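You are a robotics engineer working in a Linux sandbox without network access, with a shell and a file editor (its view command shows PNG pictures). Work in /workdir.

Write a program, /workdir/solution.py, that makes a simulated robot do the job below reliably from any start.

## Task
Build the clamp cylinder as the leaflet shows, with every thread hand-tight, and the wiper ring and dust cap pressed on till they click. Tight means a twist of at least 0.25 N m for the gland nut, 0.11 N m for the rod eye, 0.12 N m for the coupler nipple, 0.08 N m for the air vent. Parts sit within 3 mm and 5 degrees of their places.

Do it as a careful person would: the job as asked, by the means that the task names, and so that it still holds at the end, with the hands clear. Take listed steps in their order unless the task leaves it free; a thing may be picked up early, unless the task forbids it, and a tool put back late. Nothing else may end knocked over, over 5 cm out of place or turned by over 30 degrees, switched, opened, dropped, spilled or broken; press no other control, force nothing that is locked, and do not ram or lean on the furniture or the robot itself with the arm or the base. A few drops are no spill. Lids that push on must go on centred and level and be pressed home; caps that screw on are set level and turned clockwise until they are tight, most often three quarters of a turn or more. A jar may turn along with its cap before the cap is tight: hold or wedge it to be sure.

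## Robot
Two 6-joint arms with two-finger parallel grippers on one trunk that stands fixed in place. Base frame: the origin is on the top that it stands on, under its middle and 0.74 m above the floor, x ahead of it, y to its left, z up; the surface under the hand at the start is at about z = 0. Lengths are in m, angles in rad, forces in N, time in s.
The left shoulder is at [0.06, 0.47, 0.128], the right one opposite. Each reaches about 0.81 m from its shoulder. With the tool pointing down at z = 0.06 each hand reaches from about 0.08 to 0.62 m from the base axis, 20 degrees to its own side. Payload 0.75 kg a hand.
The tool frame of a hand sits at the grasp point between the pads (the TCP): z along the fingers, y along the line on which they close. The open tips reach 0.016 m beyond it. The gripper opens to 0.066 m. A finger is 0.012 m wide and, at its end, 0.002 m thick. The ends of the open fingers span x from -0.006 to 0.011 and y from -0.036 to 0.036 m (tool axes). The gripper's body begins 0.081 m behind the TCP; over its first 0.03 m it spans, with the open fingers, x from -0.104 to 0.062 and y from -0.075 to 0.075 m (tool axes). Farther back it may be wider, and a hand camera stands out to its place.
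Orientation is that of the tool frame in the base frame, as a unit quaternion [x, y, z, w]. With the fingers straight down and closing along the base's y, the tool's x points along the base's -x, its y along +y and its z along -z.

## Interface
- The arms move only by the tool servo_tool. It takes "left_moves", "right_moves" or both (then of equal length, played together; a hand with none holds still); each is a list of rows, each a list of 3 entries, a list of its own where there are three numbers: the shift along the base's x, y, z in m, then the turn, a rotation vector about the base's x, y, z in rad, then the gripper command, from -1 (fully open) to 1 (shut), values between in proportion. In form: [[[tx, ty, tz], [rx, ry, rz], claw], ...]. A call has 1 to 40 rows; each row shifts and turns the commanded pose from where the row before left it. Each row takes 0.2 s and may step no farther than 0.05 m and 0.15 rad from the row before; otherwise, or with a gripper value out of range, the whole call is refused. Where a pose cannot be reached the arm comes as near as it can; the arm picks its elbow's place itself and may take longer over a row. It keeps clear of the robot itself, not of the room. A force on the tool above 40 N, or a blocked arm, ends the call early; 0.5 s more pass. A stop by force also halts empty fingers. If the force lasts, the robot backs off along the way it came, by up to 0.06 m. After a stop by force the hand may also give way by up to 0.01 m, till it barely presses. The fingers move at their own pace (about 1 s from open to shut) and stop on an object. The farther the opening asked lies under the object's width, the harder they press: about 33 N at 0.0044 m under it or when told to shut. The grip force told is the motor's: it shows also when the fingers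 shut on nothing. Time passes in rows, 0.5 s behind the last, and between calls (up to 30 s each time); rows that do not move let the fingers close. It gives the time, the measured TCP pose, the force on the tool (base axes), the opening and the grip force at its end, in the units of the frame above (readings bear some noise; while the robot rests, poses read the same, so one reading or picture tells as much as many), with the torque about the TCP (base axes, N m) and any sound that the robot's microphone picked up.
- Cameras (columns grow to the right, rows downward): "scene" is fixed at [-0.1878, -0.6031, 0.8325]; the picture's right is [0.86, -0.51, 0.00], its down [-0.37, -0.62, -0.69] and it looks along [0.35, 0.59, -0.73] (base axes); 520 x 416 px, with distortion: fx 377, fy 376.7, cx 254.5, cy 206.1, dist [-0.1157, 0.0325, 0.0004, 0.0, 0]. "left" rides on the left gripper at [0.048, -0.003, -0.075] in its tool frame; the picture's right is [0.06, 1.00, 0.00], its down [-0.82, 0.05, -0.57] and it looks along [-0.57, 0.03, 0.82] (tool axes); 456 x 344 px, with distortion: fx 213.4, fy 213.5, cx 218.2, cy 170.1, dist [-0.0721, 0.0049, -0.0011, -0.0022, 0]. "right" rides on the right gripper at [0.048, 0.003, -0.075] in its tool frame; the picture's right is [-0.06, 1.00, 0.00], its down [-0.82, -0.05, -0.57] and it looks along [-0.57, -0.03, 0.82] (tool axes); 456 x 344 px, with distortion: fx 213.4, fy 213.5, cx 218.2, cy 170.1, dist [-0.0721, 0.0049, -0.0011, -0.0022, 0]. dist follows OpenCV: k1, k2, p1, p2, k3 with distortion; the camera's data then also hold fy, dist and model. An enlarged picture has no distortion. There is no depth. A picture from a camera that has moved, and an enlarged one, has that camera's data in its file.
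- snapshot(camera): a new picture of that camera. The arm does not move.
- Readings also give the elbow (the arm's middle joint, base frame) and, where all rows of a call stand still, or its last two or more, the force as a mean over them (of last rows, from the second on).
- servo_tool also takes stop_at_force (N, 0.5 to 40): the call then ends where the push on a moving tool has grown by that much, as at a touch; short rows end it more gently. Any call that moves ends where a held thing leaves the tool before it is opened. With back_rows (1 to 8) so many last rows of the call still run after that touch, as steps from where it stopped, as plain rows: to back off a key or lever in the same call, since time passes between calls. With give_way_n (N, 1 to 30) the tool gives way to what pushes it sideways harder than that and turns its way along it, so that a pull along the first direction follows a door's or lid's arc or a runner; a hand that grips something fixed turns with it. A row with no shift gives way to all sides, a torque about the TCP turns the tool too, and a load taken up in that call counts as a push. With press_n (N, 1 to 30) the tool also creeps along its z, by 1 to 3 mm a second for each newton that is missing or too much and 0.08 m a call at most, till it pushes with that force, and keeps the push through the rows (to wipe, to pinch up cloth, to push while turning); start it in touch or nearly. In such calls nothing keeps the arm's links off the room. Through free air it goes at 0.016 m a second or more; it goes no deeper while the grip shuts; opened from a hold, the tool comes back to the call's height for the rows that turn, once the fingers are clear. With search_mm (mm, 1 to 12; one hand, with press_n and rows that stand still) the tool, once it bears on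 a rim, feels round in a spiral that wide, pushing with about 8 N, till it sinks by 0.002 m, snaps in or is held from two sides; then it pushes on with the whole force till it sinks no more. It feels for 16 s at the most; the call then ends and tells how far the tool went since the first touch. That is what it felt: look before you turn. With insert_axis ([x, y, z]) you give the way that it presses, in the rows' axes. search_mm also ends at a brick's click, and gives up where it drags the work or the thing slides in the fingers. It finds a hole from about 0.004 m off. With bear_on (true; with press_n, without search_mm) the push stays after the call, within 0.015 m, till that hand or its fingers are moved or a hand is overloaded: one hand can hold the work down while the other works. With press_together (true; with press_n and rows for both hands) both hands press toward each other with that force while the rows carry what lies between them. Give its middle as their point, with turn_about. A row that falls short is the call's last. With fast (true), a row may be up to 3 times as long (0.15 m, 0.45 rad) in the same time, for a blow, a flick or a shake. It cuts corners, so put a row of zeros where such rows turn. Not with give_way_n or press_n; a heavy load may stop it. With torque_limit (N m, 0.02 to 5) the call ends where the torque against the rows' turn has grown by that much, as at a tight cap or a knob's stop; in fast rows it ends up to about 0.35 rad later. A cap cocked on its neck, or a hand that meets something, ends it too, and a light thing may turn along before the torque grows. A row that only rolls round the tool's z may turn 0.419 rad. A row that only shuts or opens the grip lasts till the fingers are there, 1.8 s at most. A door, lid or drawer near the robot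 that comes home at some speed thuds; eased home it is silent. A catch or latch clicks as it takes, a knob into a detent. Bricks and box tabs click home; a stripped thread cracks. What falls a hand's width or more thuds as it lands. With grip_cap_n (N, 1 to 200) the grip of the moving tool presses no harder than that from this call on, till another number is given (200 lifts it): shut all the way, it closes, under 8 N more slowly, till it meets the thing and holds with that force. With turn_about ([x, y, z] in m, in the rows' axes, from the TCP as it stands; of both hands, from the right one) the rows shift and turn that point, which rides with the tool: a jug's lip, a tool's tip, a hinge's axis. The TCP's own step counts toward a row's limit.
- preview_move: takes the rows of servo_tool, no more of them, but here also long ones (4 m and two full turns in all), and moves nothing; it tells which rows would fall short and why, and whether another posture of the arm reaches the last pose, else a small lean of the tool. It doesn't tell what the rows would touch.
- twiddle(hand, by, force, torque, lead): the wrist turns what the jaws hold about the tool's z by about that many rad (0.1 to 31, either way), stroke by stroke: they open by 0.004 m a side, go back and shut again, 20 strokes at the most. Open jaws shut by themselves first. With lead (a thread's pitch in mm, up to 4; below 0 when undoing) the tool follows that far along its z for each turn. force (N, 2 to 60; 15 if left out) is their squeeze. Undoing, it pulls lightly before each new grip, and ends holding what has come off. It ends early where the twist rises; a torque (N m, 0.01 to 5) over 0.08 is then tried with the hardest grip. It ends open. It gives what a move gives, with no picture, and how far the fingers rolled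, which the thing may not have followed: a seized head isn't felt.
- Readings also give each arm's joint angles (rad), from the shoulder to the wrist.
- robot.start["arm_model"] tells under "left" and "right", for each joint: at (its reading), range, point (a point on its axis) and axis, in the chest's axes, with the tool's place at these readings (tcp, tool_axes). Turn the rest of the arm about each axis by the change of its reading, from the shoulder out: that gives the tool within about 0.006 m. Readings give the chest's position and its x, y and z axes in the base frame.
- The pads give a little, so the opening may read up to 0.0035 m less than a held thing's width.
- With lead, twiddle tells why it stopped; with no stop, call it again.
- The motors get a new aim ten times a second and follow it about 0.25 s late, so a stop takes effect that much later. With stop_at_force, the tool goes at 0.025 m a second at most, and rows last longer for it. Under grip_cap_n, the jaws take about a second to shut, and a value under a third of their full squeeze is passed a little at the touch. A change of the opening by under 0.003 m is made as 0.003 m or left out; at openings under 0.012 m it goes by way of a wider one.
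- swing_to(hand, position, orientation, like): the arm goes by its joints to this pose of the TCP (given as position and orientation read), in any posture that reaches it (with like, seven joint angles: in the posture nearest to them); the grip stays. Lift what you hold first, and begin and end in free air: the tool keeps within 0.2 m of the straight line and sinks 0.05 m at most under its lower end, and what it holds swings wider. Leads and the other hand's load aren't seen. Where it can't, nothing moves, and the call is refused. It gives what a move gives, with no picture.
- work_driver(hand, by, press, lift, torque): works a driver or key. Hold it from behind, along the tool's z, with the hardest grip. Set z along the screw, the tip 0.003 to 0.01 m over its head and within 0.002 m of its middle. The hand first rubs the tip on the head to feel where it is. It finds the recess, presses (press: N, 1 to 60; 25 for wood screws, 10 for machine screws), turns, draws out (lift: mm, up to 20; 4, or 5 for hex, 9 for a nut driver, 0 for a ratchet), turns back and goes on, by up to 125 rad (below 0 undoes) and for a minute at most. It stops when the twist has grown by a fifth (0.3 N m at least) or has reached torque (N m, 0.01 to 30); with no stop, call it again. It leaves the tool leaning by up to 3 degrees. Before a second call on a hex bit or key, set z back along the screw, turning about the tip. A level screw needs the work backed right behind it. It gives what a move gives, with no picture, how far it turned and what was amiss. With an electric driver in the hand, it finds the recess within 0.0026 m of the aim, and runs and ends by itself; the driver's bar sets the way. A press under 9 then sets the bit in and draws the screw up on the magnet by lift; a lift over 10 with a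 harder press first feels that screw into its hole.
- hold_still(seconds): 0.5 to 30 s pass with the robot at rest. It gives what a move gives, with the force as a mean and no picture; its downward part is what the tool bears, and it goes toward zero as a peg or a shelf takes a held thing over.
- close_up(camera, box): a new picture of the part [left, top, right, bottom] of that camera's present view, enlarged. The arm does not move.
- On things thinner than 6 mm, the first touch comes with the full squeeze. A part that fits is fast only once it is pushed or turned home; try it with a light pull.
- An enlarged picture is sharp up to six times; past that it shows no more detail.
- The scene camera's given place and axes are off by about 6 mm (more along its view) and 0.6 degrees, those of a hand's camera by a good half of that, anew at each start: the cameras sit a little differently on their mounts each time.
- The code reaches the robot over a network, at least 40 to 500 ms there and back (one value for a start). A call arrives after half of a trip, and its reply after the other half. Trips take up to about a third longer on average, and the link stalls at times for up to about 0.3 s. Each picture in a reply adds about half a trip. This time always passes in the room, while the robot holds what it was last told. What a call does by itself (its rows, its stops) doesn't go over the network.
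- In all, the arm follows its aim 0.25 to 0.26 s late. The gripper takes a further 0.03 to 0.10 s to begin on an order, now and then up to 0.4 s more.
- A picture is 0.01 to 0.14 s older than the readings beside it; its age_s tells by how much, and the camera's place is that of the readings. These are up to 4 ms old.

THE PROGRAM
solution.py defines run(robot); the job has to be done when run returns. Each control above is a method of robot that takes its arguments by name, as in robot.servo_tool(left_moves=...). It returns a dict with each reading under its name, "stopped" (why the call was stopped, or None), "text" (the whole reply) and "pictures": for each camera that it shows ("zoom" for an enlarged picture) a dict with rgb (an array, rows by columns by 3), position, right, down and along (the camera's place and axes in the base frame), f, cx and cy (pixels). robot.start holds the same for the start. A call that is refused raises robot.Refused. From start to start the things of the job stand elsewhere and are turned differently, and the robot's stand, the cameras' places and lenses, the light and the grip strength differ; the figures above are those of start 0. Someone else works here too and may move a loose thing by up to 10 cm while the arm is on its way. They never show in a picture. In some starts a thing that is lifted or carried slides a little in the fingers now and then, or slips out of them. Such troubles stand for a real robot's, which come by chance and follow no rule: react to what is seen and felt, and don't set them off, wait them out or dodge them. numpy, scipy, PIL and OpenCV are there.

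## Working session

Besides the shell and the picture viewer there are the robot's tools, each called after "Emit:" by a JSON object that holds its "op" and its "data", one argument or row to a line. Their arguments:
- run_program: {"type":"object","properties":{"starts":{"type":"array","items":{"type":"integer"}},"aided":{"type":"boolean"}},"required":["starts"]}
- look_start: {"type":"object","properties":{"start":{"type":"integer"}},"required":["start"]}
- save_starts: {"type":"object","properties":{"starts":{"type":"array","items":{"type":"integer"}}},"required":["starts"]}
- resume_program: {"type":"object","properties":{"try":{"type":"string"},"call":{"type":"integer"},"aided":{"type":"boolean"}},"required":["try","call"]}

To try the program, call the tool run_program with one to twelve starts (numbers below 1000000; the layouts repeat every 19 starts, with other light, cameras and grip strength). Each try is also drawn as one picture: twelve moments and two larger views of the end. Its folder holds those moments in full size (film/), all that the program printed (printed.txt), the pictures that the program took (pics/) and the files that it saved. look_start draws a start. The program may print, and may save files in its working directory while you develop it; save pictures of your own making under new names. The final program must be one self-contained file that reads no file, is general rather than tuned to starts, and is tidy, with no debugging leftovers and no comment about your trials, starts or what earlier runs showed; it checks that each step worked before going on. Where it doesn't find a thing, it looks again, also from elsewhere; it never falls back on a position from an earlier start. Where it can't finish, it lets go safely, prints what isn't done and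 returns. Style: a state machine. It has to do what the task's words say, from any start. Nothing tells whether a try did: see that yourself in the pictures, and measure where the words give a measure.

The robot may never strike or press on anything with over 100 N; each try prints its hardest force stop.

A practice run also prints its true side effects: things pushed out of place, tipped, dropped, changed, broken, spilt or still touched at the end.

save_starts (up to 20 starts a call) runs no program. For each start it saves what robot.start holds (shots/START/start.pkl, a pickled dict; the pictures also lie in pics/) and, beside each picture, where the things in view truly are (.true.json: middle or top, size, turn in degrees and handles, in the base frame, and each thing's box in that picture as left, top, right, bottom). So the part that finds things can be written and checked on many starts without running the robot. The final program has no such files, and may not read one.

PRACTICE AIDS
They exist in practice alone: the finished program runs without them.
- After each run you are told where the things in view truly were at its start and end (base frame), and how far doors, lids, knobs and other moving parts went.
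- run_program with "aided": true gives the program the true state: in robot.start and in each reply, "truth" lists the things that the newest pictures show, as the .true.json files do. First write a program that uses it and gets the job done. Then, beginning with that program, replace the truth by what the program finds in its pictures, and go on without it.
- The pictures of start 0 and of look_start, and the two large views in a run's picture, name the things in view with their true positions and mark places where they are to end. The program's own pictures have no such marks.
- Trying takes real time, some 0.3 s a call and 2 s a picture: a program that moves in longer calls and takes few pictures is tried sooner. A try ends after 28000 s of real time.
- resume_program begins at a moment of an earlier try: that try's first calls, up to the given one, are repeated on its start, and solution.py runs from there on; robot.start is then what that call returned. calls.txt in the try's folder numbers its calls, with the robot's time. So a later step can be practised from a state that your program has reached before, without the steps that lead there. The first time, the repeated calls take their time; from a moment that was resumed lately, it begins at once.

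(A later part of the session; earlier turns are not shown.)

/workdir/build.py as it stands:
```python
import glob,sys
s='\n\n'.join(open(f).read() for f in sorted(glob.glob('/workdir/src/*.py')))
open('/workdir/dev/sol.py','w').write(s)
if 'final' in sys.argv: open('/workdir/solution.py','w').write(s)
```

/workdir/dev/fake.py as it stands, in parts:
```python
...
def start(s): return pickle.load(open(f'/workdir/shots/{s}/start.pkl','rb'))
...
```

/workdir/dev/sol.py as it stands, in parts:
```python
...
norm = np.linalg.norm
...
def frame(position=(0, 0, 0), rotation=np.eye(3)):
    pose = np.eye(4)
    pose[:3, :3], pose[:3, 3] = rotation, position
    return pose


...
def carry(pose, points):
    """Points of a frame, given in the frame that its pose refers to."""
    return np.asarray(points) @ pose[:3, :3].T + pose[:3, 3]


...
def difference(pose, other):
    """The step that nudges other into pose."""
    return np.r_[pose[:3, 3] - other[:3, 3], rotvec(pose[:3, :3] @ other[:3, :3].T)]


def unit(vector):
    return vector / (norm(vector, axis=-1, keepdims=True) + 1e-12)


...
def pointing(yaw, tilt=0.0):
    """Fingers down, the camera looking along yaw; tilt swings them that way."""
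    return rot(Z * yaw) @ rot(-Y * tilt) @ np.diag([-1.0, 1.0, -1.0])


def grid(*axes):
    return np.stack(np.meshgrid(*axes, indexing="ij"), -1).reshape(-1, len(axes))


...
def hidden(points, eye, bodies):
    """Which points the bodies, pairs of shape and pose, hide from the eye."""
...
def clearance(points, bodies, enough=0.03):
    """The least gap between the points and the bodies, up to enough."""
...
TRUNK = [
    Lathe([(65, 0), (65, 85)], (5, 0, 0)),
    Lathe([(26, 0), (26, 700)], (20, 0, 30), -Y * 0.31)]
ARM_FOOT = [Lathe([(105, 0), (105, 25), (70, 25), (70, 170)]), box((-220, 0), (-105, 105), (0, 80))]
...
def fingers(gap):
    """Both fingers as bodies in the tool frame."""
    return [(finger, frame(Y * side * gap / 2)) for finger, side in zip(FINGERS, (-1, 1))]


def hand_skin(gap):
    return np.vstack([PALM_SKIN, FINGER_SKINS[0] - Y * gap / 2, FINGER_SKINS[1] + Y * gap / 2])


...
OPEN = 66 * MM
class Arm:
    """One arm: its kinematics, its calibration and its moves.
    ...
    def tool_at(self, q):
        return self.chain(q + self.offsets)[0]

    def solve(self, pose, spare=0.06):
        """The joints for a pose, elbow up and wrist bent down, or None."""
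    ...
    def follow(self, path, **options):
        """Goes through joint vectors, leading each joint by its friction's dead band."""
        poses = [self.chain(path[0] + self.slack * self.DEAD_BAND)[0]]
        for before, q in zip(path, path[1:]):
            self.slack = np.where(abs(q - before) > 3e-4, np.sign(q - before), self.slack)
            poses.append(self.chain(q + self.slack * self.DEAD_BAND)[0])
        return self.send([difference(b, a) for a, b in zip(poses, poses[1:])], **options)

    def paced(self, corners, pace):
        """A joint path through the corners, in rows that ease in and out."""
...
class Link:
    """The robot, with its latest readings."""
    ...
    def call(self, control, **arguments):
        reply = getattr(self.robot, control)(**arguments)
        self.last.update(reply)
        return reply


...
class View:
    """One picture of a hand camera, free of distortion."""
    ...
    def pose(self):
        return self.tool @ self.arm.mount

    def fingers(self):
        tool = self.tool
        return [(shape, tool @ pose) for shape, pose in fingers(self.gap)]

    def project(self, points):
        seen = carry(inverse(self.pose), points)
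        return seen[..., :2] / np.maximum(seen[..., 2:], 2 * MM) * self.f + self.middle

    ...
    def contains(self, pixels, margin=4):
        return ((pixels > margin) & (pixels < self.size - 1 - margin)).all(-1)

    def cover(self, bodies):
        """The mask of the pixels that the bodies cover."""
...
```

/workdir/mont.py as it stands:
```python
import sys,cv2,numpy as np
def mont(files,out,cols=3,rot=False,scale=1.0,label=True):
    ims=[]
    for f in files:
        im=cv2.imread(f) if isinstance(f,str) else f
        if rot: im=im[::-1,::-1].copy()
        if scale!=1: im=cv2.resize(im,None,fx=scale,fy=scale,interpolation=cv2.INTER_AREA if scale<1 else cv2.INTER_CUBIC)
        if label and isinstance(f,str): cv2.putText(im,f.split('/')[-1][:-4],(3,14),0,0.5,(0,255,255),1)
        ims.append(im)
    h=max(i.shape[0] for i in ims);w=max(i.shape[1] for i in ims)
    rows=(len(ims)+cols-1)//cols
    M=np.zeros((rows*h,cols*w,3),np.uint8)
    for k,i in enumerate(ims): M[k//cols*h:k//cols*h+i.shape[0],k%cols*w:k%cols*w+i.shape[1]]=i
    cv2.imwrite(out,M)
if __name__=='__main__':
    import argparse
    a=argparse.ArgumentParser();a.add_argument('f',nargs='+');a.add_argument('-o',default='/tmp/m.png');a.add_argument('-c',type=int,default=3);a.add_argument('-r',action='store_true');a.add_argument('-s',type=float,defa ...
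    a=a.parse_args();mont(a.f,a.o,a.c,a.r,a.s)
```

```bash
cd /workdir && cat > dev/harness.py <<'EOF'
"""dev only: logs calls and pictures"""
import pickle,numpy as np,cv2,time
np.set_printoptions(precision=4,suppress=True,linewidth=200)
class Logged:
    def __init__(s,robot):
        s._r=robot;s.start=robot.start;s.Refused=robot.Refused;s.f=open('log.pkl','wb');s.n=0;s.put('start',{},robot.start)
    def put(s,name,a,r):
        r=dict(r)
        if r.get('pictures'):
            r['pictures']={k:dict(p,rgb=cv2.imencode('.png',np.asarray(p['rgb']))[1]) for k,p in r['pictures'].items()}
        pickle.dump((s.n,name,a,r),s.f);s.f.flush()
    def __getattr__(s,name):
        def f(**a):
            r=getattr(s._r,name)(**a);s.n+=1;s.put(name,a,r);return r
        return f
def load(d):
    f=open(d+'/log.pkl','rb');out=[]
    while 1:
        try: e=pickle.load(f)
        except EOFError: return out
        for p in (e[3].get('pictures') or {}).values(): p['rgb']=cv2.imdecode(p['rgb'],1)
        out.append(e)
EOF
cat > solution.py <<'EOF'
import sys; sys.path.insert(0,'/workdir/dev')
from sol import *
from harness import *
def run(robot):
    robot=Logged(robot);lk=Link(robot);A=[Arm(lk,s) for s in('left','right')]
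    def at(a,w,r,yaw=0,tilt=0,z=0.31): return frame(a.shoulder*[1,1,0]+[r*np.cos(w),r*np.sin(w),z],pointing(w+yaw,tilt))
    def go(a,*qs):
        s=a.follow(a.paced([a.q,*qs],0.035))
        print(a.side,s,np.round((a.q-qs[-1])*1e3,1),np.round(difference(a.tool,a.tool_at(qs[-1]))[:3]*1e3,1))
    def park(a): go(a,a.solve(at(a,0,0.25)))
    for a in A: go(a,a.solve(at(a,a.q[0],0.28)));park(a)
    cells=grid(np.arange(-0.06,0.52,0.03),np.arange(-0.54,0.55,0.03),[0.])
    cells=cells[(norm(cells[:,:2],axis=1)>0.07)&(norm(abs(cells[:,:2])-[0.06,0.47],axis=1)>0.12)&~((cells[:,0]<0.06)&(abs(cells[:,1])>0.36))]
    fixed=[(TRUNK,np.eye(4))]+[(ARM_FOOT,frame(a.shoulder*[1,1,0])) for a in A]
    for a in A:
        v=View(lk.last['pictures'][a.side] if a is A[0] else robot.start['pictures'][a.side],a)
        free=cv2.dilate(v.cover(v.fingers()),np.ones((31,31),np.uint8))==0
        C=[];g=np.sign(-a.shoulder[1])
        for w in np.radians(np.arange(-15,80,15))*g:
          for r in (0.2,0.28,0.36,0.44):
            for yaw in np.radians(np.arange(-150,151,30)):
              for tilt in (-0.35,0,0.3):
                T=at(a,w,r,yaw,tilt);q=a.solve(T,0.15)
                if q is None or clearance(carry(T,hand_skin(OPEN)),fixed,0.06)<0.05: continue
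                v.q=q;px=v.project(cells);eye=v.pose[:3,3];ok=v.contains(px,25)&(unit(eye-cells)[:,2]>0.75)
                ok[ok]=free[px[ok,1].astype(int),px[ok,0].astype(int)]
                ok[ok]=~hidden(cells[ok],eye,fixed)
                C.append((q,ok))
        need=np.where(cells[:,1]*g<0.1,2.,0.3);q=a.q;V=[]
        for i in range(9):
            c=max(C,key=lambda c:(need[c[1]]**2).sum()*(1+0.4*min([abs(c[0][3:]-u[3:]).max() for u in V]+[1.5]))/(1+0.1*abs(c[0]-q).max()));q=c[0];need=np.where(c[1],need*0.4,need);V.append(q)
        while V:
            q=V.pop(int(np.argmin([abs(u-a.q).max() for u in V])));go(a,q);lk.call('snapshot',camera=a.side)
        park(a)
EOF
```

```text
(no output)
```

Emit:
{"op": "run_program", "data": {
  "starts": [0,1,2,3,4,5,6,7,8,9],
  "aided": true
}}

```text
start 0: the program crashed; ended at 10 s after 4 calls; force stops 0; side effects: none; picture: runs/010_start0/film.png
truly, at the start (base frame, m): cylinder body middle [0.146, 0.085, 0.056], turned 169.0 degrees; piston rod middle [0.275, 0.22, 0.08], turned 23.0 degrees; stop tube middle [0.133, 0.175, 0.015], turned 11.0 degrees; return spring middle [0.21, 0.484, 0.027], turned 54.0 degrees; guide bush middle [0.249, 0.354, 0.011], turned -60.0 degrees; coupler nipple middle [0.317, -0.318, 0.011], turned 7.0 degrees; air vent middle [0.004, -0.335, 0.009], turned -106.0 degrees; dust cap middle [0.288, -0.42, 0.011], turned 97.0 degrees; gland nut middle [0.314, -0.064, 0.02], turned 106.0 degrees; wiper ring middle [0.204, -0.043, 0.006], turned 122.0 degrees; rod eye middle [0.039, -0.128, 0.011], turned -89.0 degrees; leaflet middle [0.489, 0.137, 0.133], turned -97.0 degrees; fitting holder middle [0.1, -0.225, 0.01], turned -90.0 degrees
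truly, at the end (base frame, m): cylinder body middle [0.146, 0.085, 0.056], turned 169.0 degrees; piston rod middle [0.275, 0.22, 0.08], turned 23.0 degrees; stop tube middle [0.133, 0.175, 0.015], turned 11.0 degrees; return spring middle [0.21, 0.484, 0.027], turned 54.0 degrees; guide bush middle [0.249, 0.354, 0.011], turned -60.0 degrees; coupler nipple middle [0.317, -0.318, 0.011], turned 7.0 degrees; air vent middle [0.004, -0.335, 0.009], turned -106.0 degrees; dust cap middle [0.288, -0.42, 0.011], turned 97.0 degrees; gland nut middle [0.314, -0.064, 0.02], turned 106.0 degrees; wiper ring middle [0.204, -0.043, 0.006], turned 122.0 degrees; rod eye middle [0.039, -0.128, 0.011], turned -89.0 degrees; leaflet middle [0.489, 0.137, 0.133], turned -97.0 degrees; fitting holder middle [0.1, -0.225, 0.01], turned -90.0 degrees
left None [ 1.7  4.8 -9.6 -7.3  6.3  1.2] [ 0.1 -1.2  1.4]
left None [ 0.4 -3.3  2.  -1.8  3.6  4.2] [-1.5 -0.2  0.2]
right None [-12.3   6.4 -23.5  18.8  19.5  -4.3] [-0.   0.2  5. ]
right None [-5.3 -0.9 -9.5 -0.2  5.1 -6.3] [-0.  -1.4  3. ]
Traceback (most recent call last):
  File "solution.py", line 16, in run
    v=View(lk.last['pictures'][a.side] if a is A[0] else robot.start['pictures'][a.side],a)
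           ~~~~~~~~~~~~~~~~~~~^^^^^^^^
KeyError: 'left'

start 1: the program crashed; ended at 11 s after 4 calls; force stops 0; side effects: none; picture: runs/010_start1/film.png
truly, at the start (base frame, m): cylinder body middle [0.425, -0.159, 0.056], turned 62.0 degrees; piston rod middle [0.196, 0.27, 0.08], turned 32.0 degrees; stop tube middle [0.181, -0.031, 0.015], turned -26.0 degrees; return spring middle [0.02, 0.154, 0.027], turned 31.0 degrees; guide bush middle [0.278, 0.397, 0.011], turned 74.0 degrees; rod seal middle [0.078, 0.144, 0.004], turned -89.0 degrees; coupler nipple middle [0.251, 0.066, 0.011], turned 114.0 degrees; air vent middle [0.139, -0.128, 0.009], turned 122.0 degrees; dust cap middle [0.177, -0.309, 0.011], turned -146.0 degrees; gland nut middle [0.239, -0.109, 0.02], turned 86.0 degrees; wiper ring middle [0.205, -0.437, 0.006], turned -74.0 degrees; rod eye middle [0.02, -0.19, 0.011], turned 79.0 degrees; leaflet middle [0.471, 0.235, 0.133], turned -89.0 degrees; fitting holder middle [0.1, -0.225, 0.01], turned -90.0 degrees
truly, at the end (base frame, m): cylinder body middle [0.425, -0.159, 0.056], turned 62.0 degrees; piston rod middle [0.196, 0.27, 0.08], turned 32.0 degrees; stop tube middle [0.181, -0.031, 0.015], turned -26.0 degrees; return spring middle [0.02, 0.154, 0.027], turned 31.0 degrees; guide bush middle [0.278, 0.397, 0.011], turned 74.0 degrees; rod seal middle [0.078, 0.144, 0.004], turned -89.0 degrees; coupler nipple middle [0.251, 0.066, 0.011], turned 114.0 degrees; air vent middle [0.139, -0.128, 0.009], turned 122.0 degrees; dust cap middle [0.177, -0.309, 0.011], turned -146.0 degrees; gland nut middle [0.239, -0.109, 0.02], turned 86.0 degrees; wiper ring middle [0.205, -0.437, 0.006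], turned -74.0 degrees; rod eye middle [0.02, -0.19, 0.011], turned 79.0 degrees; leaflet middle [0.471, 0.235, 0.133], turned -89.0 degrees; fitting holder middle [0.1, -0.225, 0.01], turned -90.0 degrees
left None [ 11.6   9.  -16.5 -20.7  16.7   6.1] [-0.4 -0.7  2.3]
left None [-0.   0.4 -4.6  2.1 -2.5  4.1] [1.1 0.4 1.2]
right None [-15.2  13.6 -23.2  12.2  13.4 -13.3] [3.3 0.3 2.9]
right None [-1.6 -9.9 10.9 -2.4 -9.8 -2.3] [-1.2 -0.9 -0.7]
Traceback (most recent call last):
  File "solution.py", line 16, in run
    v=View(lk.last['pictures'][a.side] if a is A[0] else robot.start['pictures'][a.side],a)
           ~~~~~~~~~~~~~~~~~~~^^^^^^^^
KeyError: 'left'

start 2: the program crashed; ended at 11 s after 4 calls; force stops 0; side effects: none; picture: runs/010_start2/film.png
truly, at the start (base frame, m): cylinder body middle [0.125, -0.046, 0.056], turned -103.0 degrees; piston rod middle [0.064, 0.305, 0.08], turned -123.0 degrees; stop tube middle [0.289, 0.328, 0.015], turned -139.0 degrees; return spring middle [0.208, 0.27, 0.027], turned -102.0 degrees; guide bush middle [0.316, 0.149, 0.011], turned 169.0 degrees; rod seal middle [0.219, 0.007, 0.004], turned 9.0 degrees; coupler nipple middle [0.318, -0.021, 0.011], turned -120.0 degrees; air vent middle [0.211, -0.285, 0.009], turned -71.0 degrees; dust cap middle [0.1, -0.336, 0.011], turned -80.0 degrees; gland nut middle [0.386, -0.252, 0.02], turned 179.0 degrees; wiper ring middle [0.255, -0.088, 0.006], turned -62.0 degrees; rod eye middle [0.021, -0.238, 0.011], turned 21.0 degrees; leaflet middle [0.507, 0.202, 0.133], turned -88.0 degrees; fitting holder middle [0.1, -0.225, 0.01], turned -90.0 degrees
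truly, at the end (base frame, m): cylinder body middle [0.125, -0.046, 0.056], turned -103.0 degrees; piston rod middle [0.064, 0.305, 0.08], turned -123.0 degrees; stop tube middle [0.289, 0.328, 0.015], turned -139.0 degrees; return spring middle [0.208, 0.27, 0.027], turned -102.0 degrees; guide bush middle [0.316, 0.149, 0.011], turned 169.0 degrees; rod seal middle [0.219, 0.007, 0.004], turned 9.0 degrees; coupler nipple middle [0.318, -0.021, 0.011], turned -120.0 degrees; air vent middle [0.211, -0.285, 0.009], turned -71.0 degrees; gland nut middle [0.386, -0.252, 0.02], turned 179.0 degrees; wiper ring middle [0.255, -0.088, 0.006], turned -62.0 degrees; rod eye middle [0.021, -0.238, 0.011], turned 21.0 degrees; leaflet middle [0.507, 0.202, 0.133], turned -88.0 degrees; fitting holder middle [0.1, -0.225, 0.01], turned -90.0 degrees
left None [ 11.5   7.2 -29.7 -19.5  26.4   6.2] [-0.6 -0.   6.6]
left None [ 8.3 -8.  10.8 -0.4 -9.7  4.2] [-0.8  2.  -1.1]
right None [ -6.    8.5 -15.   19.5  12.6  -4.2] [-1.  2.  2.]
right None [ 1.9 -1.4  1.  -9.1 -2.7  0.8] [ 0.2 -1.3  0.1]
Traceback (most recent call last):
  File "solution.py", line 16, in run
    v=View(lk.last['pictures'][a.side] if a is A[0] else robot.start['pictures'][a.side],a)
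           ~~~~~~~~~~~~~~~~~~~^^^^^^^^
KeyError: 'left'

start 3: the program crashed; ended at 11 s after 4 calls; force stops 0; side effects: none; picture: runs/010_start3/film.png
truly, at the start (base frame, m): cylinder body middle [0.12, 0.099, 0.056], turned 79.0 degrees; piston rod middle [0.248, 0.113, 0.08], turned -116.0 degrees; stop tube middle [0.254, 0.195, 0.015], turned 157.0 degrees; return spring middle [0.199, 0.318, 0.027], turned 142.0 degrees; guide bush middle [0.286, 0.46, 0.011], turned 23.0 degrees; rod seal middle [0.097, 0.33, 0.004], turned 89.0 degrees; coupler nipple middle [0.11, -0.309, 0.011], turned -35.0 degrees; air vent middle [0.252, 0.038, 0.009], turned 62.0 degrees; dust cap middle [0.226, -0.218, 0.011], turned 9.0 degrees; gland nut middle [0.148, -0.065, 0.02], turned -61.0 degrees; wiper ring middle [0.263, -0.118, 0.006], turned 118.0 degrees; rod eye middle [-0.002, -0.296, 0.011], turned 94.0 degrees; leaflet middle [0.47, 0.273, 0.133], turned -89.0 degrees; fitting holder middle [0.1, -0.225, 0.01], turned -90.0 degrees
truly, at the end (base frame, m): cylinder body middle [0.12, 0.099, 0.056], turned 79.0 degrees; piston rod middle [0.248, 0.113, 0.08], turned -116.0 degrees; stop tube middle [0.254, 0.195, 0.015], turned 157.0 degrees; return spring middle [0.199, 0.318, 0.027], turned 142.0 degrees; guide bush middle [0.286, 0.46, 0.011], turned 23.0 degrees; rod seal middle [0.097, 0.33, 0.004], turned 89.0 degrees; coupler nipple middle [0.11, -0.309, 0.011], turned -35.0 degrees; air vent middle [0.252, 0.038, 0.009], turned 62.0 degrees; dust cap middle [0.226, -0.218, 0.011], turned 9.0 degrees; gland nut middle [0.148, -0.065, 0.02], turned -61.0 degrees; wiper ring middle [0.263, -0.118, 0.006], turned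 118.0 degrees; rod eye middle [-0.002, -0.296, 0.011], turned 94.0 degrees; leaflet middle [0.47, 0.273, 0.133], turned -89.0 degrees; fitting holder middle [0.1, -0.225, 0.01], turned -90.0 degrees
left None [  4.8   8.9 -10.6 -10.1   8.7   1.2] [ 0.6 -1.2  0.6]
left None [ 2.6 -7.4  0.4  3.5  3.7 13.2] [-2.2  1.3  1.7]
right None [ -8.8   4.3 -24.4  21.1  19.9  -6.2] [-1.4  0.7  5.9]
right None [-13.9   0.6  -4.   -2.8   1.8  -9.2] [ 0.2 -4.   1. ]
Traceback (most recent call last):
  File "solution.py", line 16, in run
    v=View(lk.last['pictures'][a.side] if a is A[0] else robot.start['pictures'][a.side],a)
           ~~~~~~~~~~~~~~~~~~~^^^^^^^^
KeyError: 'left'

start 4: the program crashed; ended at 10 s after 4 calls; force stops 0; side effects: none; picture: runs/010_start4/film.png
truly, at the start (base frame, m): cylinder body middle [0.048, 0.177, 0.056], turned -81.0 degrees; piston rod middle [0.307, 0.1, 0.08], turned -133.0 degrees; stop tube middle [0.226, 0.18, 0.015], turned -12.0 degrees; return spring middle [0.244, 0.312, 0.027], turned 4.0 degrees; guide bush middle [0.148, 0.28, 0.011], turned 10.0 degrees; rod seal middle [0.185, -0.028, 0.004], turned 64.0 degrees; coupler nipple middle [0.194, -0.444, 0.011], turned -144.0 degrees; air vent middle [0.233, -0.074, 0.009], turned -91.0 degrees; dust cap middle [0.324, -0.259, 0.011], turned -84.0 degrees; gland nut middle [0.273, -0.002, 0.02], turned -167.0 degrees; wiper ring middle [0.388, -0.315, 0.006], turned -151.0 degrees; rod eye middle [0.13, -0.345, 0.011], turned -103.0 degrees; leaflet middle [0.484, 0.212, 0.133], turned -86.0 degrees; fitting holder middle [0.1, -0.225, 0.01], turned -90.0 degrees
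truly, at the end (base frame, m): cylinder body middle [0.048, 0.177, 0.056], turned -81.0 degrees; piston rod middle [0.307, 0.1, 0.08], turned -133.0 degrees; stop tube middle [0.226, 0.18, 0.015], turned -12.0 degrees; return spring middle [0.244, 0.312, 0.027], turned 4.0 degrees; guide bush middle [0.148, 0.28, 0.011], turned 10.0 degrees; rod seal middle [0.185, -0.028, 0.004], turned 64.0 degrees; coupler nipple middle [0.194, -0.444, 0.011], turned -144.0 degrees; air vent middle [0.233, -0.074, 0.009], turned -91.0 degrees; dust cap middle [0.324, -0.259, 0.011], turned -84.0 degrees; gland nut middle [0.273, -0.002, 0.02], turned -167.0 degrees; wiper ring middle [0.388, -0.315, 0.006], turned -151.0 degrees; rod eye middle [0.13, -0.345, 0.011], turned -103.0 degrees; leaflet middle [0.484, 0.212, 0.133], turned -86.0 degrees; fitting holder middle [0.1, -0.225, 0.01], turned -90.0 degrees
left None [  8.6  -1.8   3.5 -12.5  -0.6   2.3] [-0.5  0.4 -0.5]
left None [ -3.1   4.4 -11.    6.7  11.9  -0.7] [-0.2  0.5  2.1]
right None [-15.1   8.6 -28.2  19.6  24.  -11.2] [ 0.5 -0.   5.8]
right None [-5.3 -0.9 -3.8 -2.3 -0.  -9.2] [ 0.3 -1.8  1.3]
Traceback (most recent call last):
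  File "solution.py", line 16, in run
    v=View(lk.last['pictures'][a.side] if a is A[0] else robot.start['pictures'][a.side],a)
           ~~~~~~~~~~~~~~~~~~~^^^^^^^^
KeyError: 'left'

start 5: the program crashed; ended at 11 s after 4 calls; force stops 0; side effects: none; picture: runs/010_start5/film.png
truly, at the start (base frame, m): cylinder body middle [0.011, 0.162, 0.056], turned 91.0 degrees; piston rod middle [0.141, -0.067, 0.08], turned 33.0 degrees; stop tube middle [0.246, 0.298, 0.015], turned 112.0 degrees; return spring middle [0.114, 0.132, 0.027], turned -107.0 degrees; guide bush middle [0.259, 0.187, 0.011], turned 72.0 degrees; rod seal middle [0.191, 0.067, 0.004], turned 56.0 degrees; coupler nipple middle [0.267, -0.365, 0.011], turned 154.0 degrees; air vent middle [0.207, -0.365, 0.009], turned -77.0 degrees; dust cap middle [0.206, -0.08, 0.011], turned -141.0 degrees; gland nut middle [0.304, -0.148, 0.02], turned 95.0 degrees; wiper ring middle [0.015, -0.226, 0.006], turned 162.0 degrees; rod eye middle [0.221, -0.225, 0.011], turned 90.0 degrees; leaflet middle [0.479, 0.089, 0.133], turned -97.0 degrees; fitting holder middle [0.1, -0.225, 0.01], turned -90.0 degrees
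truly, at the end (base frame, m): cylinder body middle [0.011, 0.162, 0.056], turned 91.0 degrees; piston rod middle [0.141, -0.067, 0.08], turned 33.0 degrees; stop tube middle [0.246, 0.298, 0.015], turned 112.0 degrees; return spring middle [0.114, 0.132, 0.027], turned -107.0 degrees; guide bush middle [0.259, 0.187, 0.011], turned 72.0 degrees; rod seal middle [0.191, 0.067, 0.004], turned 56.0 degrees; coupler nipple middle [0.267, -0.365, 0.011], turned 154.0 degrees; air vent middle [0.207, -0.365, 0.009], turned -77.0 degrees; dust cap middle [0.206, -0.08, 0.011], turned -141.0 degrees; gland nut middle [0.304, -0.148, 0.02], turned 95.0 degrees; wiper ring middle [0.015, -0.226, 0.006], turned 162.0 degrees; rod eye middle [0.221, -0.225, 0.011], turned 90.0 degrees; fitting holder middle [0.1, -0.225, 0.01], turned -90.0 degrees
left None [  6.7   5.5 -18.  -17.5  19.7   8. ] [-1.6 -0.3  3.7]
left None [-0.2  6.2 -8.2  1.9 -4.9 -8. ] [3.1 0.3 0.8]
right None [-13.4   9.2 -19.3  16.4  22.1  -6.1] [ 0.2 -0.7  3. ]
right None [ 3.2 -9.3  7.5 -2.8 -7.3 -2.1] [-1.1  0.3  0.1]
Traceback (most recent call last):
  File "solution.py", line 16, in run
    v=View(lk.last['pictures'][a.side] if a is A[0] else robot.start['pictures'][a.side],a)
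           ~~~~~~~~~~~~~~~~~~~^^^^^^^^
KeyError: 'left'

start 6: the program crashed; ended at 8 s after 4 calls; force stops 0; side effects: none; picture: runs/010_start6/film.png
truly, at the start (base frame, m): cylinder body middle [0.274, -0.076, 0.056], turned 122.0 degrees; piston rod middle [0.043, 0.328, 0.08], turned -54.0 degrees; stop tube middle [0.085, 0.16, 0.015], turned 82.0 degrees; return spring middle [0.153, 0.185, 0.027], turned -119.0 degrees; guide bush middle [0.23, 0.213, 0.011], turned 89.0 degrees; rod seal middle [0.15, 0.071, 0.004], turned -134.0 degrees; coupler nipple middle [0.137, -0.262, 0.012], turned -179.0 degrees; air vent middle [0.132, 0.013, 0.009], turned -70.0 degrees; dust cap middle [0.073, -0.156, 0.011], turned -160.0 degrees; gland nut middle [0.193, -0.345, 0.02], turned 13.0 degrees; wiper ring middle [0.005, -0.276, 0.006], turned 90.0 degrees; rod eye middle [0.258, -0.244, 0.011], turned 11.0 degrees; leaflet middle [0.478, 0.107, 0.133], turned -88.0 degrees; fitting holder middle [0.099, -0.258, 0.01], turned -90.0 degrees
truly, at the end (base frame, m): cylinder body middle [0.274, -0.076, 0.056], turned 122.0 degrees; piston rod middle [0.043, 0.328, 0.08], turned -54.0 degrees; stop tube middle [0.085, 0.16, 0.015], turned 82.0 degrees; return spring middle [0.153, 0.185, 0.027], turned -119.0 degrees; guide bush middle [0.23, 0.213, 0.011], turned 89.0 degrees; rod seal middle [0.15, 0.071, 0.004], turned -134.0 degrees; coupler nipple middle [0.137, -0.262, 0.012], turned -179.0 degrees; air vent middle [0.132, 0.013, 0.009], turned -70.0 degrees; dust cap middle [0.073, -0.156, 0.011], turned -160.0 degrees; gland nut middle [0.193, -0.345, 0.02], turned 13.0 degrees; wiper ring middle [0.005, -0.276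, 0.006], turned 90.0 degrees; rod eye middle [0.258, -0.244, 0.011], turned 11.0 degrees; fitting holder middle [0.099, -0.258, 0.01], turned -90.0 degrees
left None [ 0.7  1.9 -5.5 -5.1  0.8  1.3] [ 0.9 -0.8  1.1]
left None [  0.8   5.7 -10.6   3.6   5.    1.3] [1.3 0.9 1.7]
right None [-0.9  5.3  5.3  2.8 -1.5  7.7] [ 0.5  0.5 -3. ]
right None [ -8.6  -0.4  -6.4  -2.6   8.1 -16.3] [-0.9 -2.7  1.9]
Traceback (most recent call last):
  File "solution.py", line 16, in run
    v=View(lk.last['pictures'][a.side] if a is A[0] else robot.start['pictures'][a.side],a)
           ~~~~~~~~~~~~~~~~~~~^^^^^^^^
KeyError: 'left'

start 7: the program crashed; ended at 11 s after 4 calls; force stops 0; side effects: none; picture: runs/010_start7/film.png
truly, at the start (base frame, m): cylinder body middle [0.186, -0.061, 0.056], turned -104.0 degrees; piston rod middle [0.272, 0.357, 0.08], turned 119.0 degrees; stop tube middle [0.16, 0.339, 0.015], turned 101.0 degrees; return spring middle [0.1, 0.261, 0.027], turned 24.0 degrees; guide bush middle [0.265, 0.161, 0.011], turned 42.0 degrees; rod seal middle [0.133, 0.094, 0.004], turned -10.0 degrees; coupler nipple middle [0.252, -0.191, 0.011], turned -166.0 degrees; air vent middle [0.214, -0.215, 0.009], turned 73.0 degrees; dust cap middle [0.085, -0.054, 0.011], turned -147.0 degrees; gland nut middle [0.292, -0.079, 0.02], turned -81.0 degrees; wiper ring middle [0.131, -0.334, 0.006], turned -141.0 degrees; rod eye middle [0.004, -0.151, 0.011], turned -95.0 degrees; leaflet middle [0.498, 0.169, 0.133], turned -94.0 degrees; fitting holder middle [0.1, -0.225, 0.01], turned -90.0 degrees
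truly, at the end (base frame, m): cylinder body middle [0.186, -0.061, 0.056], turned -104.0 degrees; piston rod middle [0.272, 0.357, 0.08], turned 119.0 degrees; stop tube middle [0.16, 0.339, 0.015], turned 101.0 degrees; return spring middle [0.1, 0.261, 0.027], turned 24.0 degrees; guide bush middle [0.265, 0.161, 0.011], turned 42.0 degrees; rod seal middle [0.133, 0.094, 0.004], turned -10.0 degrees; coupler nipple middle [0.252, -0.191, 0.011], turned -166.0 degrees; air vent middle [0.214, -0.215, 0.009], turned 73.0 degrees; dust cap middle [0.085, -0.054, 0.011], turned -147.0 degrees; gland nut middle [0.292, -0.079, 0.02], turned -81.0 degrees; wiper ring middle [0.131, -0.334, 0.006], turned -141.0 degrees; rod eye middle [0.004, -0.151, 0.011], turned -95.0 degrees; leaflet middle [0.498, 0.169, 0.133], turned -94.0 degrees; fitting holder middle [0.1, -0.225, 0.01], turned -90.0 degrees
left None [ 11.5   9.3 -19.3 -19.2  19.2   8.1] [-0.2 -0.5  3. ]
left None [ 1.2 -0.5 -2.2  6.6 -7.4  1.1] [1.6 1.6 0.8]
right None [-7.1 -0.9 -5.6 12.3 13.3 -8.3] [-1.7 -1.4  1.9]
right None [  3.8   7.6 -11.   -1.3  -0.2   7.7] [2.7 0.7 1.3]
Traceback (most recent call last):
  File "solution.py", line 16, in run
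    v=View(lk.last['pictures'][a.side] if a is A[0] else robot.start['pictures'][a.side],a)
           ~~~~~~~~~~~~~~~~~~~^^^^^^^^
KeyError: 'left'

start 8: the program crashed; ended at 4 s after 4 calls; force stops 0; side effects: none; picture: runs/010_start8/film.png
truly, at the start (base frame, m): cylinder body middle [0.072, 0.209, 0.056], turned -118.0 degrees; piston rod middle [0.185, 0.173, 0.08], turned 6.0 degrees; stop tube middle [0.363, 0.08, 0.015], turned 110.0 degrees; return spring middle [0.289, 0.327, 0.027], turned 108.0 degrees; guide bush middle [0.201, 0.289, 0.011], turned -7.0 degrees; rod seal middle [0.252, 0.126, 0.004], turned 21.0 degrees; coupler nipple middle [0.292, -0.177, 0.011], turned 103.0 degrees; air vent middle [0.239, -0.22, 0.009], turned -103.0 degrees; dust cap middle [0.159, 0.05, 0.011], turned -138.0 degrees; gland nut middle [0.165, -0.05, 0.02], turned -95.0 degrees; wiper ring middle [0.362, -0.179, 0.006], turned -91.0 degrees; rod eye middle [0.035, -0.144, 0.011], turned 164.0 degrees; leaflet middle [0.463, 0.33, 0.133], turned -91.0 degrees
truly, at the end (base frame, m): cylinder body middle [0.072, 0.209, 0.056], turned -118.0 degrees; piston rod middle [0.185, 0.173, 0.08], turned 6.0 degrees; stop tube middle [0.363, 0.08, 0.015], turned 110.0 degrees; return spring middle [0.289, 0.327, 0.027], turned 108.0 degrees; guide bush middle [0.201, 0.289, 0.011], turned -7.0 degrees; rod seal middle [0.252, 0.126, 0.004], turned 21.0 degrees; coupler nipple middle [0.292, -0.177, 0.011], turned 103.0 degrees; air vent middle [0.239, -0.22, 0.009], turned -103.0 degrees; dust cap middle [0.159, 0.05, 0.011], turned -138.0 degrees; gland nut middle [0.165, -0.05, 0.02], turned -95.0 degrees; wiper ring middle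 [0.362, -0.179, 0.006], turned -91.0 degrees; rod eye middle [0.035, -0.144, 0.011], turned 164.0 degrees; leaflet middle [0.463, 0.33, 0.133], turned -91.0 degrees
left None [ 0.7  6.5 -0.4  0.3  1.5 -0.9] [ 1.   0.2 -1.7]
left None [-3.3 -3.   0.5 -0.2 -2.8  1.1] [-0.1 -0.9  0.6]
right None [ -0.3  11.8 -14.1  -3.4   9.8   0.8] [ 1.9 -0.7  0.8]
right None [-2.9 -6.6 -2.5  2.1 -6.4 -4.2] [ 0.4 -0.3  2.4]
Traceback (most recent call last):
  File "solution.py", line 16, in run
    v=View(lk.last['pictures'][a.side] if a is A[0] else robot.start['pictures'][a.side],a)
           ~~~~~~~~~~~~~~~~~~~^^^^^^^^
KeyError: 'left'

start 9: the program crashed; ended at 12 s after 4 calls; force stops 0; side effects: none; picture: runs/010_start9/film.png
truly, at the start (base frame, m): cylinder body middle [0.252, 0.004, 0.056], turned 139.0 degrees; piston rod middle [0.253, 0.194, 0.08], turned -160.0 degrees; stop tube middle [0.31, 0.168, 0.015], turned -113.0 degrees; return spring middle [0.221, 0.441, 0.027], turned 87.0 degrees; guide bush middle [0.162, 0.14, 0.011], turned 156.0 degrees; rod seal middle [0.363, 0.127, 0.004], turned 114.0 degrees; coupler nipple middle [0.042, -0.081, 0.011], turned 0.0 degrees; air vent middle [0.163, -0.313, 0.009], turned -154.0 degrees; dust cap middle [0.267, -0.279, 0.011], turned 172.0 degrees; gland nut middle [0.317, -0.152, 0.02], turned -37.0 degrees; wiper ring middle [0.263, -0.367, 0.006], turned 65.0 degrees; rod eye middle [0.336, -0.276, 0.011], turned -19.0 degrees; leaflet middle [0.503, 0.3, 0.133], turned -90.0 degrees; fitting holder middle [0.1, -0.175, 0.01], turned -90.0 degrees
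truly, at the end (base frame, m): cylinder body middle [0.252, 0.004, 0.056], turned 139.0 degrees; piston rod middle [0.253, 0.194, 0.08], turned -160.0 degrees; stop tube middle [0.31, 0.168, 0.015], turned -113.0 degrees; return spring middle [0.221, 0.441, 0.027], turned 87.0 degrees; guide bush middle [0.162, 0.14, 0.011], turned 156.0 degrees; rod seal middle [0.363, 0.127, 0.004], turned 114.0 degrees; coupler nipple middle [0.042, -0.081, 0.011], turned 0.0 degrees; air vent middle [0.163, -0.313, 0.009], turned -154.0 degrees; dust cap middle [0.267, -0.279, 0.011], turned 172.0 degrees; gland nut middle [0.317, -0.152, 0.02], turned -37.0 degrees; wiper ring middle [0.263, -0.367, 0.006], turned 65.0 degrees; rod eye middle [0.336, -0.276, 0.011], turned -19.0 degrees; leaflet middle [0.503, 0.3, 0.133], turned -90.0 degrees
left None [  7.8   6.5  -7.6 -12.1   8.6  -3.8] [ 0.2 -0.4  0.4]
left None [ -0.1 -16.6  16.   -0.3  -5.1   9.2] [-3.9 -0.1 -0.5]
right None [ -9.1   6.4 -30.8  23.1  26.6  -2.3] [-1.8  0.8  7.2]
right None [ 1.1 10.9 -6.4 -3.5 -1.4 -8.3] [ 3.  -0.4 -0.9]
Traceback (most recent call last):
  File "solution.py", line 16, in run
    v=View(lk.last['pictures'][a.side] if a is A[0] else robot.start['pictures'][a.side],a)
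           ~~~~~~~~~~~~~~~~~~~^^^^^^^^
KeyError: 'left'
```

```bash
cd /workdir && sed -i "s/v=View(lk.last\['pictures'\]\[a.side\] if a is A\[0\] else robot.start\['pictures'\]\[a.side\],a)/v=View(robot.start['pictures'][a.side],a)/" solution.py && sed -i "s/^        print(a.side,s,np.round((a.q-qs.*/        if s: print(a.side,s)/" solution.py && rm -rf runs/010_*
```

```text
(no output)
```

Emit:
{"op": "run_program", "data": {
  "starts": [0],
  "aided": true
}}

```text
start 0: the program ran to its end; ended at 80 s after 42 calls; force stops 0; side effects: none; picture: runs/011_start0/film.png
truly, at the start (base frame, m): cylinder body middle [0.146, 0.085, 0.056], turned 169.0 degrees; piston rod middle [0.275, 0.22, 0.08], turned 23.0 degrees; stop tube middle [0.133, 0.175, 0.015], turned 11.0 degrees; return spring middle [0.21, 0.484, 0.027], turned 54.0 degrees; guide bush middle [0.249, 0.354, 0.011], turned -60.0 degrees; coupler nipple middle [0.317, -0.318, 0.011], turned 7.0 degrees; air vent middle [0.004, -0.335, 0.009], turned -106.0 degrees; dust cap middle [0.288, -0.42, 0.011], turned 97.0 degrees; gland nut middle [0.314, -0.064, 0.02], turned 106.0 degrees; wiper ring middle [0.204, -0.043, 0.006], turned 122.0 degrees; rod eye middle [0.039, -0.128, 0.011], turned -89.0 degrees; leaflet middle [0.489, 0.137, 0.133], turned -97.0 degrees; fitting holder middle [0.1, -0.225, 0.01], turned -90.0 degrees
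truly, at the end (base frame, m): cylinder body middle [0.146, 0.085, 0.056], turned 169.0 degrees; piston rod middle [0.275, 0.22, 0.08], turned 23.0 degrees; stop tube middle [0.133, 0.175, 0.015], turned 11.0 degrees; return spring middle [0.21, 0.484, 0.027], turned 54.0 degrees; guide bush middle [0.249, 0.354, 0.011], turned -60.0 degrees; rod seal middle [-0.016, 0.342, 0.004], turned 60.0 degrees; coupler nipple middle [0.317, -0.318, 0.011], turned 7.0 degrees; air vent middle [0.004, -0.335, 0.009], turned -106.0 degrees; dust cap middle [0.288, -0.42, 0.011], turned 97.0 degrees; gland nut middle [0.314, -0.064, 0.02], turned 106.0 degrees; wiper ring middle [0.204, -0.043, 0.006], turned 122.0 degrees; rod eye middle [0.039, -0.128, 0.011], turned -89.0 degrees; leaflet middle [0.489, 0.137, 0.133], turned -97.0 degrees; fitting holder middle [0.1, -0.225, 0.01], turned -90.0 degrees
```

```bash
cd /workdir && python3 mont.py runs/011_start0/pics/0[0-9][1-9]_*t.png runs/011_start0/pics/0[1-9]0_*t.png -c 5 -s 0.8 -o /tmp/a.png
```

```text
(no output)
```

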